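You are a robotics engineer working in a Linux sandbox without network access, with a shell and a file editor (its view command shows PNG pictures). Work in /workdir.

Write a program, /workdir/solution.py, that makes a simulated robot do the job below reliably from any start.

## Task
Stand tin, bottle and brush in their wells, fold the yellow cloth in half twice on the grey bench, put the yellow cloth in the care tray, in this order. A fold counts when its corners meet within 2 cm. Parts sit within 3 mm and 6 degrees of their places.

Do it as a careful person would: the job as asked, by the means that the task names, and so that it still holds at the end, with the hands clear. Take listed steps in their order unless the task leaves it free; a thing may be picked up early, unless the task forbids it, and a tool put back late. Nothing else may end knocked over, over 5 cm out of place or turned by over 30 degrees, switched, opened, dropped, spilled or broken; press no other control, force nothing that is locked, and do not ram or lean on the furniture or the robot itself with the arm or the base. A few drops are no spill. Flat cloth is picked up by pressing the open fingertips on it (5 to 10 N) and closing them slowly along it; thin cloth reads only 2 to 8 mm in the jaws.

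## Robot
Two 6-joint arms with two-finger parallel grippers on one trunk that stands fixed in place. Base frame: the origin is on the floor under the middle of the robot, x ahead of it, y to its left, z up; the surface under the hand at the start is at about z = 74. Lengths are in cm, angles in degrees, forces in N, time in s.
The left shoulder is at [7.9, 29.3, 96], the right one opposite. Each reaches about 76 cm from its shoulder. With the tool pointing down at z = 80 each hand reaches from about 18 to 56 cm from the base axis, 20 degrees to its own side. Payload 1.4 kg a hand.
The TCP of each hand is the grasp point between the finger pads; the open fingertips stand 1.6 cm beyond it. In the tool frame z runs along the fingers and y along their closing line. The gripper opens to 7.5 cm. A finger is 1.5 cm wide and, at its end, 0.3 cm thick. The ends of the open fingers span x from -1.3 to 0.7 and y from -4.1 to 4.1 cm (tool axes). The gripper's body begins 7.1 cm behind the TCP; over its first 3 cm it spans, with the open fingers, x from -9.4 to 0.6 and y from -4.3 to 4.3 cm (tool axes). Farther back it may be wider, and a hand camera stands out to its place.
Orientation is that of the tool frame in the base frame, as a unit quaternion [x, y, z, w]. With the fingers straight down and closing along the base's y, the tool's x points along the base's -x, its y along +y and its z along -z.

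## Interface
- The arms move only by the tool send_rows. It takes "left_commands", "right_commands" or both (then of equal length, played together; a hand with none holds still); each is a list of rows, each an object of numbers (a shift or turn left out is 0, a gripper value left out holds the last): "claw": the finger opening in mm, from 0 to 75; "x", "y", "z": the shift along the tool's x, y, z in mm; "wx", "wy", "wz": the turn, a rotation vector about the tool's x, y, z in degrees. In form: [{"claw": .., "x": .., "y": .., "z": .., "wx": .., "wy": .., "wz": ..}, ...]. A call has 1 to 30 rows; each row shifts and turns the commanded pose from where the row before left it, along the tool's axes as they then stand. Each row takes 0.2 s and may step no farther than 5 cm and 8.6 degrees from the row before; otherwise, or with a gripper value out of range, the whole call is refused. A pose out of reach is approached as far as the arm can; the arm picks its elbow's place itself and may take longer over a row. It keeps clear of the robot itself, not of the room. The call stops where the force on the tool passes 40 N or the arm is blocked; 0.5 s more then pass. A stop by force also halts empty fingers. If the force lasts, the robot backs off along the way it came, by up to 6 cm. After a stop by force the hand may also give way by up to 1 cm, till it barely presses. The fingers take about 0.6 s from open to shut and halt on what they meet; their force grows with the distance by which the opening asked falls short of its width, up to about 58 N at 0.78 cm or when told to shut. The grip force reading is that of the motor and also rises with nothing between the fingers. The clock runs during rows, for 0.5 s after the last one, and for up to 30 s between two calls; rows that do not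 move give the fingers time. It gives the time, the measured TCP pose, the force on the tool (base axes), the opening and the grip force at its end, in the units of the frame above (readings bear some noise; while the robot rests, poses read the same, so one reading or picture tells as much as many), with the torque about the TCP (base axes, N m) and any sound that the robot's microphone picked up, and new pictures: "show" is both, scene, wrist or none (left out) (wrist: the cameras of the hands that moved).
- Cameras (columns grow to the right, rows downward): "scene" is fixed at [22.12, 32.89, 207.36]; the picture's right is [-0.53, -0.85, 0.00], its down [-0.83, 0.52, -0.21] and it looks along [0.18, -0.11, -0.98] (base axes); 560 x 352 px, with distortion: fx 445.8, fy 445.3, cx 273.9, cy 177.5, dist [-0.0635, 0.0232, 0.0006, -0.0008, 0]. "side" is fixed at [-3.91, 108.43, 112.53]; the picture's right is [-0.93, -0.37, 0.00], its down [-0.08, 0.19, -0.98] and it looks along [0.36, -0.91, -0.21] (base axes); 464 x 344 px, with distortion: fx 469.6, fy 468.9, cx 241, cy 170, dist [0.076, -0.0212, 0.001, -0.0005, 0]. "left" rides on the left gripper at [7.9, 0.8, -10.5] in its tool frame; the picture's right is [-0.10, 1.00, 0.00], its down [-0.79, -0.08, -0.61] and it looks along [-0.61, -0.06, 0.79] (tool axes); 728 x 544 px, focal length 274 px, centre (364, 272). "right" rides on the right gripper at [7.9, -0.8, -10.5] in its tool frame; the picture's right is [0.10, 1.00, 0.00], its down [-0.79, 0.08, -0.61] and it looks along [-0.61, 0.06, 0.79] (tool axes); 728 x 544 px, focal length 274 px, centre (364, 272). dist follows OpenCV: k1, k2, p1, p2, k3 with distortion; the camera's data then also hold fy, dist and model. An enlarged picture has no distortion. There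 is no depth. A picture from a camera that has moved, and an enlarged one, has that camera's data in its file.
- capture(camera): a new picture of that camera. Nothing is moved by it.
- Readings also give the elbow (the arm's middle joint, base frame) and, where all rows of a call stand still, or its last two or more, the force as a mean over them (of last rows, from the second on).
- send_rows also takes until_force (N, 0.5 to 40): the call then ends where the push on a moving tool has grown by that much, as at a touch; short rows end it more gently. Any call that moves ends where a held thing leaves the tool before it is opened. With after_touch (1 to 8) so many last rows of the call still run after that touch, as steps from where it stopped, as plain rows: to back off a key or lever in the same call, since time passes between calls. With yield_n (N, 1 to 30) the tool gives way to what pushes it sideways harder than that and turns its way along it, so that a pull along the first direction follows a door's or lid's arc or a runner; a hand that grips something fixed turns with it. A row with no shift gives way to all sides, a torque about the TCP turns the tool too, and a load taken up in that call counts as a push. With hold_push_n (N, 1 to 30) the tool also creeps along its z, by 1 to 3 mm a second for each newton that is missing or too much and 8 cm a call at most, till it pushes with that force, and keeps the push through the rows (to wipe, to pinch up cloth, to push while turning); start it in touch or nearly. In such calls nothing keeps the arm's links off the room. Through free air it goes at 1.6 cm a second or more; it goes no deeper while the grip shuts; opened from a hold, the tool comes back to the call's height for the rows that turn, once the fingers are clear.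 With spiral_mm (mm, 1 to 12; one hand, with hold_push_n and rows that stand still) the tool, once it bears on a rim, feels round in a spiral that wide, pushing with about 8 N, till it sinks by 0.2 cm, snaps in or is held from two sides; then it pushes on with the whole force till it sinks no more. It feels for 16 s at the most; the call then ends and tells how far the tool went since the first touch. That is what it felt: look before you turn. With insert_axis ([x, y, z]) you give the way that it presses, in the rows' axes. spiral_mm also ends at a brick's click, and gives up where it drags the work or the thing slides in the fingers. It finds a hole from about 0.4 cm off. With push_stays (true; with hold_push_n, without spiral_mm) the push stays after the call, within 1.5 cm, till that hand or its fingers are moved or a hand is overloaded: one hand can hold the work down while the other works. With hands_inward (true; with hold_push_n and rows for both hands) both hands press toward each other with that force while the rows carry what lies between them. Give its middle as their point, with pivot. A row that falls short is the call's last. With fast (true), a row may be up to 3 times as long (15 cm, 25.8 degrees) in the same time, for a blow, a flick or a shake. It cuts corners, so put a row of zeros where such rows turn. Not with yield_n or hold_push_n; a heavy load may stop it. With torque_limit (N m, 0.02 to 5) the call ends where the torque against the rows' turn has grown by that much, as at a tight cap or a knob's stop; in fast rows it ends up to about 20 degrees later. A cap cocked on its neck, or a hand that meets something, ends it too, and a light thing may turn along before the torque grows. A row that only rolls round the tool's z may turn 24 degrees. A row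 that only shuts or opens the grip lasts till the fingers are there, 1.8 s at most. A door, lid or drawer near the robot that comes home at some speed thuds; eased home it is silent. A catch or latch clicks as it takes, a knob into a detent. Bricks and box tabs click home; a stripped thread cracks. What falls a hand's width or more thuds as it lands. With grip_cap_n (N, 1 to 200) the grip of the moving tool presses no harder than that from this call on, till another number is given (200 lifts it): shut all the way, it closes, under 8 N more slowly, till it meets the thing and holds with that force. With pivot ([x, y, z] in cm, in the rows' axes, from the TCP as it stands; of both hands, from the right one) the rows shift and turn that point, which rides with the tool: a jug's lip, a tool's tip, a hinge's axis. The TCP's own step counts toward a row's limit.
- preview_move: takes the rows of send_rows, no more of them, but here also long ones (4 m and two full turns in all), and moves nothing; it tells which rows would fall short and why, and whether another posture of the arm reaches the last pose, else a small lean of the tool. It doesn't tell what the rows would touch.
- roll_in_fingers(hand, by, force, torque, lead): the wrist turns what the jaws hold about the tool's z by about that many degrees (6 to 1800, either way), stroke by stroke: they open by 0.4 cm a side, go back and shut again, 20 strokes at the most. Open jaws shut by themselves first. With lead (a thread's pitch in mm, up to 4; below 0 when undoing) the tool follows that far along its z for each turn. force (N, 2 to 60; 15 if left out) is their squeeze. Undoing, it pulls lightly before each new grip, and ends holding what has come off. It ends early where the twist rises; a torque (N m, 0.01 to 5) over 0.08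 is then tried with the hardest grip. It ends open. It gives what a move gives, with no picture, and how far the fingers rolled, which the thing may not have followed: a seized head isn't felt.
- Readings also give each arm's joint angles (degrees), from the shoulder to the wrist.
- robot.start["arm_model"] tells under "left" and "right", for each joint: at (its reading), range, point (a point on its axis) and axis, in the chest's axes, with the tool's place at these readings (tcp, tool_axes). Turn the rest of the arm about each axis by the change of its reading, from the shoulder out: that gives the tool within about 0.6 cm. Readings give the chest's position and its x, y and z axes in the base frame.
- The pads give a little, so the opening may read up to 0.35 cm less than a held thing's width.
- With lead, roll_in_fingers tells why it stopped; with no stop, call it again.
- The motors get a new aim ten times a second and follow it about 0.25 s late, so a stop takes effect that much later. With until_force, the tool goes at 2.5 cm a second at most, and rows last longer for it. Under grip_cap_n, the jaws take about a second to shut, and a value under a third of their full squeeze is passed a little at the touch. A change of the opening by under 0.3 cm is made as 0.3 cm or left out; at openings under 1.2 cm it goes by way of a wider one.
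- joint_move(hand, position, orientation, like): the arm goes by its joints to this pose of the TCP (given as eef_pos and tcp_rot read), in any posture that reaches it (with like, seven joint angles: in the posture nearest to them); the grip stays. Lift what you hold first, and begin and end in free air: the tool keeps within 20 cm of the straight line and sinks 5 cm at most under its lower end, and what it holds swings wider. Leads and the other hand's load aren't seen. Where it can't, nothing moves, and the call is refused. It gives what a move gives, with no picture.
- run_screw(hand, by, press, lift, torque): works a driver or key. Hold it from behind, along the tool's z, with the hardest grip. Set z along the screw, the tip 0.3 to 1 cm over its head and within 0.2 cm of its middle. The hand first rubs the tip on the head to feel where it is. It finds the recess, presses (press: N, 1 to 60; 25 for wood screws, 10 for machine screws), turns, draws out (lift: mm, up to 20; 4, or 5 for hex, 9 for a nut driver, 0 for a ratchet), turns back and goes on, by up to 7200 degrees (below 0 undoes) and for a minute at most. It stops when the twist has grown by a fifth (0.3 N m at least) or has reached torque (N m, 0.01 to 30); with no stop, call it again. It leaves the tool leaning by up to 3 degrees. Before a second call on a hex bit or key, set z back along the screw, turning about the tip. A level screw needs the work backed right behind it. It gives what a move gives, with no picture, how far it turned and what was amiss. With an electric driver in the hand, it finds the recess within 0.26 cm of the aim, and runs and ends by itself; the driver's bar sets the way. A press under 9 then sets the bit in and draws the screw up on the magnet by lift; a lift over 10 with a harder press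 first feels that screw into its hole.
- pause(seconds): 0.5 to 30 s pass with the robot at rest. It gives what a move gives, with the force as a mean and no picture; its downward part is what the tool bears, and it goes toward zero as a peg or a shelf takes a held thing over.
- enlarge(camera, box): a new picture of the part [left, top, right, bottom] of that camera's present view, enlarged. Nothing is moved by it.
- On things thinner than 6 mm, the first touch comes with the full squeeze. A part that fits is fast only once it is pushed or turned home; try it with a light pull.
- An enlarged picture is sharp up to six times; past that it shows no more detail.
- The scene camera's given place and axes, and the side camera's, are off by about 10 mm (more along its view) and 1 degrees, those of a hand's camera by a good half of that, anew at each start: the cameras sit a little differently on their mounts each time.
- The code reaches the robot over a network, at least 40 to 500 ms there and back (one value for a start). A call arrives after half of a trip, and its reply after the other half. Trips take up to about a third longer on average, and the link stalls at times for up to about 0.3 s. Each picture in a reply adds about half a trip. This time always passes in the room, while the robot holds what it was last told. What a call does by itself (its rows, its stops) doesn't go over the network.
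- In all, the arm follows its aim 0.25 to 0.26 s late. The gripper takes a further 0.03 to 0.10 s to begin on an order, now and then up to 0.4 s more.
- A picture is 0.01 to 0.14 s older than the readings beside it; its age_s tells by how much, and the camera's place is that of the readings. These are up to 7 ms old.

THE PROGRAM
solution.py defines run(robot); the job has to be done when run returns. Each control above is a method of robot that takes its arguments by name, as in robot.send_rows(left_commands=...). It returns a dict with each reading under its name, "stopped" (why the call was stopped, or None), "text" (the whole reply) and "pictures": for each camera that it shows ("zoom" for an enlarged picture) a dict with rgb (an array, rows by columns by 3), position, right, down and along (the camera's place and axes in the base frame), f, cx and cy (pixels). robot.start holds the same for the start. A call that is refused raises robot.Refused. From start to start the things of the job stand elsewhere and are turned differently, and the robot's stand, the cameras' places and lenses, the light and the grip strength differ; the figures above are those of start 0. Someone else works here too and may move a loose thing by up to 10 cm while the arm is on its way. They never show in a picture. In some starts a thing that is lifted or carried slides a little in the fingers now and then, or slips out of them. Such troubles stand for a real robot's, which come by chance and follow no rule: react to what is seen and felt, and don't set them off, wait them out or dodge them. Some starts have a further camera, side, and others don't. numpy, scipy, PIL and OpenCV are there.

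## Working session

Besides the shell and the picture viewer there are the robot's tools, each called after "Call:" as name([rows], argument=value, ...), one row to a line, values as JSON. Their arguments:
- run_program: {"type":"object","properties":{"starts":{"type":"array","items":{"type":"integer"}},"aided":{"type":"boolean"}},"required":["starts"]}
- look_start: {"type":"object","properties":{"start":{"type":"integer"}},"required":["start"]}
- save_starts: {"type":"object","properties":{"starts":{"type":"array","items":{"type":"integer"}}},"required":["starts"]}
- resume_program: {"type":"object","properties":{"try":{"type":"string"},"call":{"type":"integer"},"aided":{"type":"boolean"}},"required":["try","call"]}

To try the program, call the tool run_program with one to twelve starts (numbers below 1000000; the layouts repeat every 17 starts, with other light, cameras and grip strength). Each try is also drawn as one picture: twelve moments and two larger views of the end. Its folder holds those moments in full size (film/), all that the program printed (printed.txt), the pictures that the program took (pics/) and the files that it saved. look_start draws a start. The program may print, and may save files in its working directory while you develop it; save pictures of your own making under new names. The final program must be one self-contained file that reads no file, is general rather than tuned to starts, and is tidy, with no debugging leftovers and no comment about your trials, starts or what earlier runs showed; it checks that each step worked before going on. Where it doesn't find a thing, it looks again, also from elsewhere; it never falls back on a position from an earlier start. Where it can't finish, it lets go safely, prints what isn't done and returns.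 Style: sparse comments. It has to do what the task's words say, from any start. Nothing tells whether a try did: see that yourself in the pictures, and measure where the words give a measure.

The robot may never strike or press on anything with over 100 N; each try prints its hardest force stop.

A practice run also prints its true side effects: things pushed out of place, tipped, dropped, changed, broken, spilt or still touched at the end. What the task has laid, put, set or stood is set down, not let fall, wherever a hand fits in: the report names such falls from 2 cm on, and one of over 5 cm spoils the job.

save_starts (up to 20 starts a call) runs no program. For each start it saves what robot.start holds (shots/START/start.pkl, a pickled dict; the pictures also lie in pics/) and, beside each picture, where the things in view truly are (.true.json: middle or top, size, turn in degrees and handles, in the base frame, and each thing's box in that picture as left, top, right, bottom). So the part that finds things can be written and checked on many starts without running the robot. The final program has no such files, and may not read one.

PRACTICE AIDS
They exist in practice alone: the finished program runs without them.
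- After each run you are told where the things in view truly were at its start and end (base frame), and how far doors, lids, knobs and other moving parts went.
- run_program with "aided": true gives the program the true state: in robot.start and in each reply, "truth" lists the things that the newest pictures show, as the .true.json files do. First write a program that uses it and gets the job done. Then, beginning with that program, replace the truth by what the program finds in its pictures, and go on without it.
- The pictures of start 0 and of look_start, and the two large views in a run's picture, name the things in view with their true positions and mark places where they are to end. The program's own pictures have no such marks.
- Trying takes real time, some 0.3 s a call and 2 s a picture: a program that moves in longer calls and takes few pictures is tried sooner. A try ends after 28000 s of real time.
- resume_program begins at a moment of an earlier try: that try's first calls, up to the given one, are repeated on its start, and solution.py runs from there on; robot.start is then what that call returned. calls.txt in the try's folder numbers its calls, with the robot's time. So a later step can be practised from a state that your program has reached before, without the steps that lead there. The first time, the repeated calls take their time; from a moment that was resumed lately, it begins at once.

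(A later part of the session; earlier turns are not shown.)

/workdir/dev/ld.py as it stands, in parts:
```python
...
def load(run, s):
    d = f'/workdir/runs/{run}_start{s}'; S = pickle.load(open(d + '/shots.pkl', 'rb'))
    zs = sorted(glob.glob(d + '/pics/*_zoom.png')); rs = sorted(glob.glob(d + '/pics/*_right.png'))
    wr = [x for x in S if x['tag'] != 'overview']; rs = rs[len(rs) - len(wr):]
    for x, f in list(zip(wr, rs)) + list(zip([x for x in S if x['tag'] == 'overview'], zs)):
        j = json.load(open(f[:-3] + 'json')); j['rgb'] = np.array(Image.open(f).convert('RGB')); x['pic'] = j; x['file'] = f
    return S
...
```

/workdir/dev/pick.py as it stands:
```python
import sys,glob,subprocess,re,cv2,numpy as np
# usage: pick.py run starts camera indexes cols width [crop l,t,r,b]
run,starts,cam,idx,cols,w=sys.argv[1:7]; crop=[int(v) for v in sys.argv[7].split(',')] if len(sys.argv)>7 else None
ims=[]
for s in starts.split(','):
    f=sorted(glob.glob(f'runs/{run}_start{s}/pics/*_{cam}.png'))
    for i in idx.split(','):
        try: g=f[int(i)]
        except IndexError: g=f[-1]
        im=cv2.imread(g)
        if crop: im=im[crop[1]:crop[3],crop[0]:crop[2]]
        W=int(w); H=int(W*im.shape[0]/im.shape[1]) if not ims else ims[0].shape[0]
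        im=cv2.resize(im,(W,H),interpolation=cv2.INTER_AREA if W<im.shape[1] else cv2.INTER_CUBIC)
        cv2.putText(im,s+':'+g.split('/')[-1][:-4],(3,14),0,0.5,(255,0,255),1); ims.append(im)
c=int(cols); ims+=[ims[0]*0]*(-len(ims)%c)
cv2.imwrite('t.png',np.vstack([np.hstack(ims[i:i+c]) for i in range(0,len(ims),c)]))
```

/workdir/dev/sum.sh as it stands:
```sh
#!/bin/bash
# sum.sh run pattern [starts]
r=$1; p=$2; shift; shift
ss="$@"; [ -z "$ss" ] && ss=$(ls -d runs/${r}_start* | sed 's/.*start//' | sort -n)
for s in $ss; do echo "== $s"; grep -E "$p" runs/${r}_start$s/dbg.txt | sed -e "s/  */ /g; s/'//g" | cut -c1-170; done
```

```bash
cd /workdir; ls runs/032_start3 runs/032_start3/pics | head -120; dev/sum.sh 032 'OVER|ROLL|TAKE2|NEAR2|DOWN2|GAPS2|GAPS1|UNF|STOP' 3 4
```

```text
runs/032_start3:
calls.txt
dbg.txt
film
film.png
pics
printed.txt
solution.py

runs/032_start3/pics:
000_left.json
000_left.png
000_right.json
000_right.png
000_scene.json
000_scene.png
000_side.json
000_side.png
001_scene.json
001_scene.png
007_right.json
007_right.png
010_right.json
010_right.png
014_right.json
014_right.png
017_right.json
017_right.png
021_right.json
021_right.png
024_right.json
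024_right.png
028_right.json
028_right.png
034_left.json
034_left.png
038_left.json
038_left.png
041_left.json
041_left.png
045_left.json
045_left.png
048_left.json
048_left.png
052_left.json
052_left.png
056_zoom.json
056_zoom.png
078_zoom.json
078_zoom.png
084_zoom.json
084_zoom.png
090_left.json
090_left.png
090_right.json
090_right.png
104_left.json
104_left.png
104_right.json
104_right.png
107_zoom.json
107_zoom.png
110_zoom.json
110_zoom.png
111_left.json
111_left.png
111_right.json
111_right.png
112_zoom.json
112_zoom.png
118_zoom.json
118_zoom.png
119_left.json
119_left.png
119_right.json
119_right.png
120_left.json
120_left.png
120_right.json
120_right.png
122_zoom.json
122_zoom.png
125_zoom.json
125_zoom.png
143_zoom.json
143_zoom.png
159_zoom.json
159_zoom.png
175_zoom.json
175_zoom.png
190_zoom.json
190_zoom.png
206_zoom.json
206_zoom.png
218_zoom.json
218_zoom.png
230_zoom.json
230_zoom.png
244_zoom.json
244_zoom.png
256_zoom.json
256_zoom.png
257_zoom.json
257_zoom.png
258_left.json
258_left.png
259_left.json
259_left.png
260_left.json
260_left.png
261_left.json
261_left.png
262_zoom.json
262_zoom.png
263_left.json
263_left.png
264_zoom.json
264_zoom.png
265_left.json
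265_left.png
== 3
GAPS1 held [[-0.2, -0.2, 0.6], [0.6, 0.5, 0.9]] free [[0.5, 0.0, 0.1], [-0.2, -0.1, 0.1]] max 30.3
OVER wanted 20.8 got 20.3 dir -99 held [ 2.9 0.5 3. -0.1] pairs [0.2, -0.2, 0.5, -0.5, 0.6, 0.8] [0.1, -0.2, 0.6, -0.5, 0.6, 0.8]
ROLL 45
TAKE2 w 0.25 under [-2.5, -2.6, 0.5, -2.6, -2.4, -0.1] shut [-1.3, -3.2, 2.7, -1.6, -2.1, 1.5] flap [2.17 1.65] None
NEAR2 held [2.2, -2.5, 7.1, 1.7, -1.8, 6.8] free [1.2, 1.1, 0.7, 1.7, 0.4, 0.1]
DOWN2 held [0.4, -0.5, 3.1, -0.1, 0.4, 2.8] free [0.8, -0.1, 0.3, 1.0, 0.2, 0.1] tip [-1.9, 2.4, 1.1] [-0.2 0.3 1.3]
GAPS2 held [1.2, -0.9, 1.1, 0.5, 0.1, 0.8] free [0.9, -0.4, 0.1, 1.1, 0.1, 0.1] max 1.4
== 4
GAPS1 held [[0.0, -0.1, 0.4], [0.8, 0.4, 0.4]] free [[0.2, 0.0, 0.1], [-0.6, -0.1, 0.1]] max 30.4
OVER wanted 25.6 got 22.8 dir -68 held [0.7 0.2 0.5 0.1] pairs [0.1, 0.0, 0.3, -0.4, 0.8, 0.3] [-0.2, 0.1, 0.1, -0.5, 0.7, 0.2]
ROLL 45
TAKE2 w 0.23 under [-2.5, -4.5, 0.2, -2.4, -4.5, 0.1] shut [-1.7, -4.0, 0.2, -1.5, -3.7, 0.9] flap [1.79 1.54] None
NEAR2 held [2.4, -4.8, 5.8, 0.3, -4.0, 6.8] free [-0.3, 0.3, 0.3, 0.2, -0.4, 0.1]
DOWN2 held [0.3, -0.9, 1.7, -3.1, 0.7, 3.4] free [0.2, -0.5, 0.2, 0.2, -0.4, 0.1] tip [-2.2, 3.7, 1.4] [-3.5 2. 1.3]
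GAPS2 held [0.1, -1.4, 1.6, -0.9, -0.3, 1.6] free [-0.1, -0.9, 0.2, -0.1, -0.7, 0.1] max 1.7
```

```bash
cd /workdir; python3 dev/pick.py 032 3 zoom -8,-7,-6,-5,-4,-3,-2,-1 4 420; cp t.png t2.png; python3 dev/pick.py 032 3 left -12,-11,-10,-9,-8,-7,-6,-5,-4,-3,-2,-1 4 420; cat runs/032_start3/printed.txt | head -30
```

```text
(no output)
```

View /workdir/t2.png

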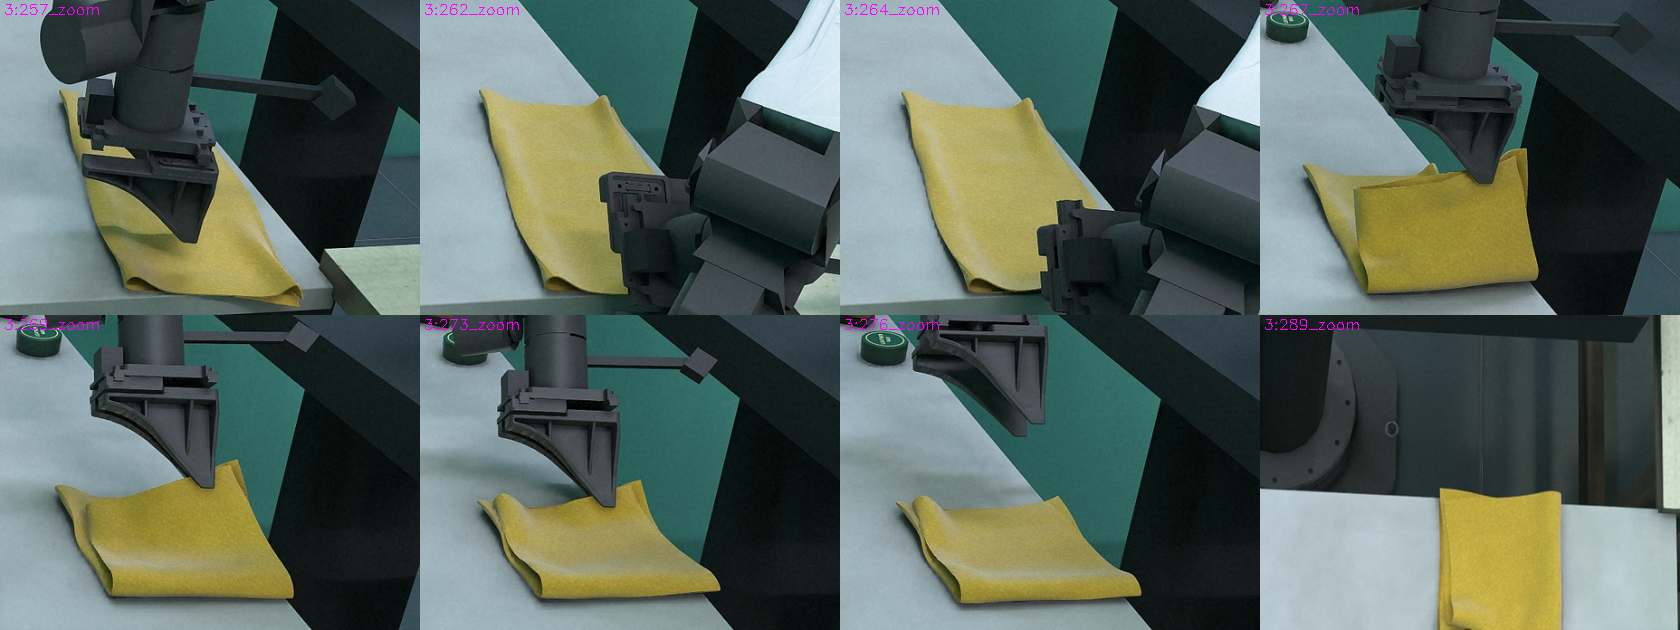

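View /workdir/t.png

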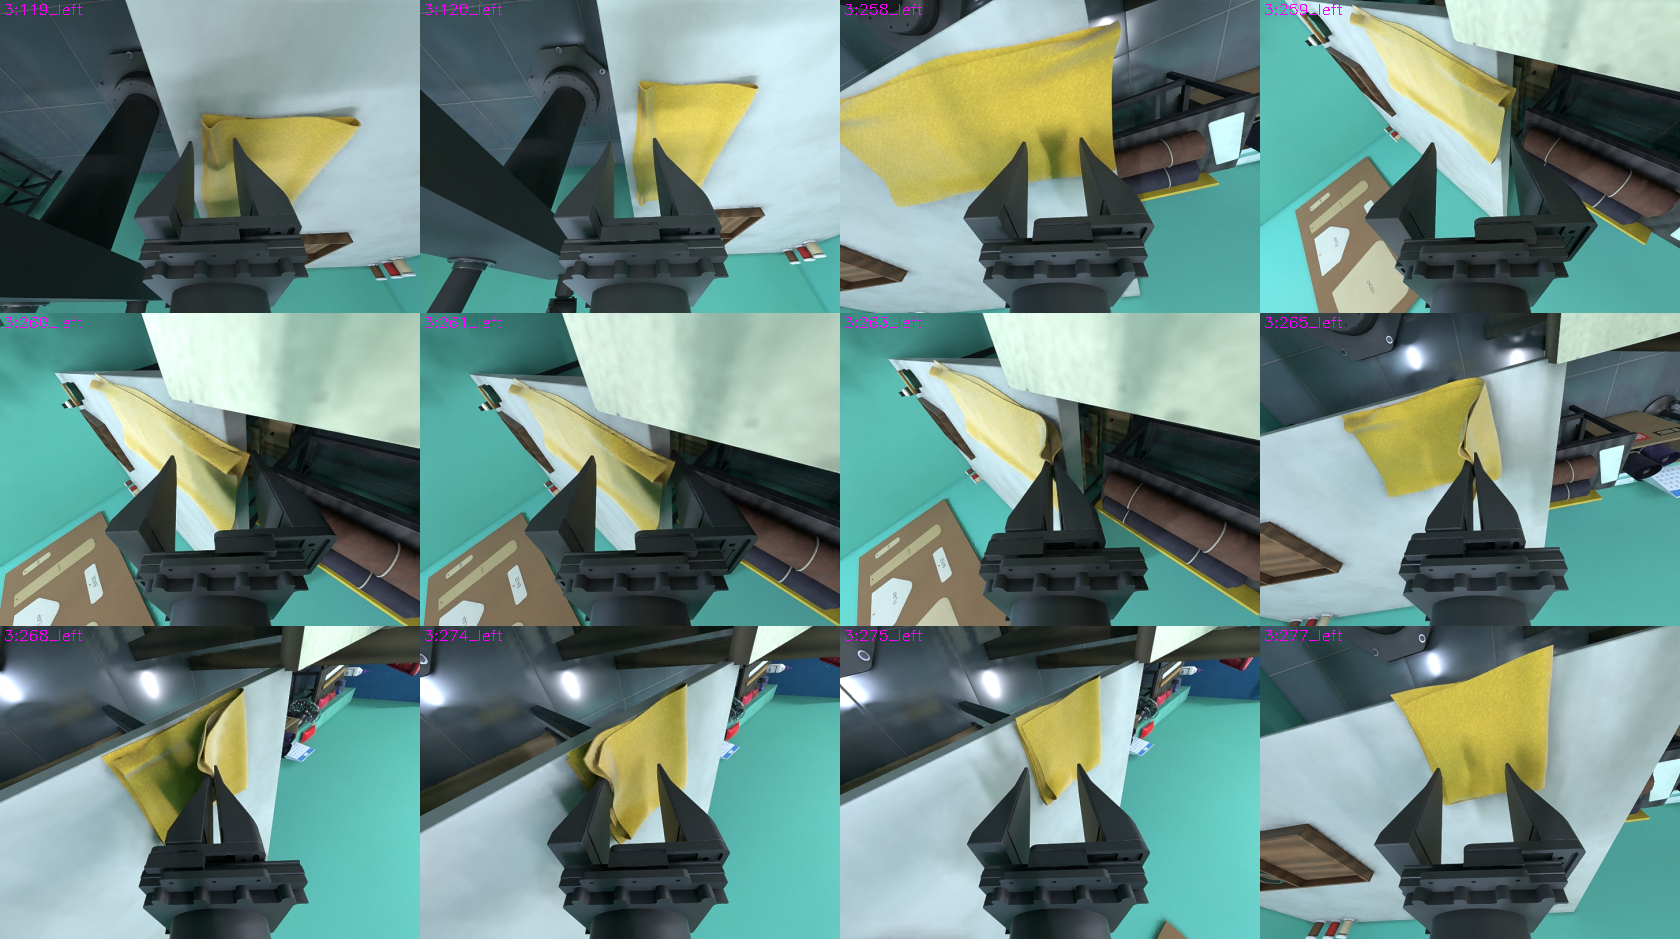

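```bash
cd /workdir; python3 - <<'E'
import json,glob
f=sorted(glob.glob('shots/3/pics/*.true.json'))[0]
for t in json.load(open(f)) if isinstance(json.load(open(f)),list) else json.load(open(f))['things']:
    print(t if 'cloth' in t['name'] else t['name'])
E
ls runs/032_start3/film | head -20; tail -3 runs/032_start3/calls.txt; cat dev/cl1.py | sed -n 95,139p
```

```text
green wax tin
wooden polishing brush
leather cream bottle
{'name': 'yellow cloth', 'centre': [54.0, 18.8, 74.1], 'corners': [[39.7, 2.9, 74.1], [70.0, 5.0, 74.1], [67.3, 35.2, 74.1], [37.0, 33.1, 74.1]], 'top_z': 74.2, 'own_corners': [[37.0, 33.1, 74.1], [39.7, 2.9, 74.1], [70.0, 5.0, 74.1], [67.3, 35.2, 74.1]], 'lies_open': 1.0, 'box': [346, 195, 556, 358]}
grey bench
care tray
wooden care tray
00_0s.png
01_18s.png
02_41s.png
03_64s.png
04_86s.png
05_109s.png
06_136s.png
07_171s.png
08_216s.png
09_268s.png
10_333s.png
11_411s.png
245 409.9 s joint_move
246 411.0 s send_rows
247 411.3 s enlarge
    return C
def fold2(rig, V, middle):
    L = rig.left; K = find_cloth(rig, middle, 24); S = V['two']
    e = unit(K[2] - K[3]); inw = np.cross(UP, e); H = V['H']
    if S.get('centre'):
        yaw, p, way = take(rig, L, K.mean(0), -e, S, tries=1, blind=True)
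        truth(rig, 'lift2'); R0 = upright(yaw + bearing(-e)); p0 = np.r_[tip_of(L.pose)[:2], BENCH]
        rig.move({L: [carried(L, R0, p0 + k * e + h * UP) for k, h in ((-2, 10), (-4, 17))]}, step=1.5, show='wrist'); truth(rig, 'top2')
        rig.move({L: [carried(L, R0, p0 + k * e + h * UP) for k, h in ((0, 11), (6, 5), (11, 1.5))]}, step=1.5); truth(rig, 'down2')
        release(rig, {L: e}, 3, 3, 4.0)
    else:
        yaw, p, way = take(rig, L, (K[1] + K[2]) / 2 + V.get('along', 0) * inw, -e, S, tries=2)
        truth(rig, 'lift2')
        p0 = np.r_[tip_of(L.pose)[:2], BENCH]; end = p + ((K[0] + K[3]) - (K[1] + K[2])) / 2 + S['depth'] * e
        R0 = upright(yaw + bearing(-e))
        rig.move({L: [carried(L, R0, p0 + k * (end - p0) + [0, 0, h]) for k, h in ((0.2, min(H, 7)), (0.5, H))]}, step=1.5, show='wrist')
        truth(rig, 'top2')
        rig.move({L: [carried(L, R0, p0 + k * (end - p0) + [0, 0, h]) for k, h in ((0.8, min(H, 7)), (0.95, 3.5), (1, 1.8))]}, step=1.5)
        truth(rig, 'down2')
        release(rig, {L: -e}, 4.5, 1.2, 5.0)
    C = gaps2(rig, 'fold2', inw, e)
    return C.mean(0) + 7 * (e - inw), inw, e
def carry(rig, V, middle, inw, e):
    L, R = rig.left, rig.right; S = V['four']
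    K = find_cloth(rig, middle, 18); e = unit(K[1] + K[2] - K[0] - K[3]); p = (K[1] + K[2]) / 2
    if norm(p[:2] - R.foot[:2]) > 55:
        yaw, p, way = take(rig, L, p, -e, S, tries=2); truth(rig, 'lift4')
        end = np.array([min(p[0], 40), rig.tray[1, 3] + 18 + 4.5 + S['depth'], BENCH]); R0 = upright(yaw + 90)
        rig.move({L: [carried(L, R0, end + k) for k in ([0, 2, 2.5], [0, 0, 1.6])]}, step=1.5, show='wrist')
        release(rig, {L: e}, 1.0, 3, 4.0); gaps2(rig, 'moved', inw, e)
        K = find_cloth(rig, end + [0, 4, 0], 18); e = unit(K[1] + K[2] - K[0] - K[3]); p = (K[1] + K[2]) / 2
    yaw, p, way = take(rig, R, p, -e, S, tries=2); truth(rig, 'lift4')
    R0 = upright(yaw + 90); end = apply(rig.tray, [0, 7.2 - 7.5 + S['depth'] - 0.5, 0]); gate = apply(rig.tray, [0, 19, 0])
    p0 = np.r_[tip_of(R.pose)[:2], BENCH]; h = V.get('H4', 8)
    rig.move({R: [carried(R, R0, q) for q in (p0 + h * UP, gate + h * UP, (gate + end) / 2 + h * UP)]}, step=1.5, show='wrist')
    truth(rig, 'top4')
    rig.move({R: [carried(R, R0, end + [0, k, hh]) for k, hh in ((2, 4.5), (0, 2.4))]}, step=1.5, show='wrist')
    rig.grip([R], [1.5, 3, 4], show='wrist')
    rig.move({R: [carried(R, R0, end + [0, -0.5, 12])]}, step=1.5, show='wrist')
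    C = gaps2(rig, 'tray', inw, e); LOG('in tray', apply(inverse(rig.tray), C).ravel())
    park(rig, R); truth(rig, 'tray', False)
KEYS = [(28.5, 45.5), (37, 31), (38.0, 37.8), (37, 33), (37.5, 35.1), (38, 27), (34, 36), (37, 25), (33, 30), (34.3, 29.8), (38, 41), (40, 28), (24.7, 28.8), (33, 44), (32, 34), (34, 38), (42, 27)]
def layout(robot):
    c = np.array([t for t in robot.start['truth'] if t['name'] == 'yellow cloth'][0]['own_corners'][0][:2])
    return int(np.argmin(np.linalg.norm(np.array(KEYS) - c, axis=1)))
```

```bash
cd /workdir; python3 dev/pick.py 032 3,6,9 left 6,7,8,9 4 420; cp t.png t2.png; python3 dev/pick.py 032 6,9,1 left -10,-9,-8,-7 4 420
```

```text
(no output)
```

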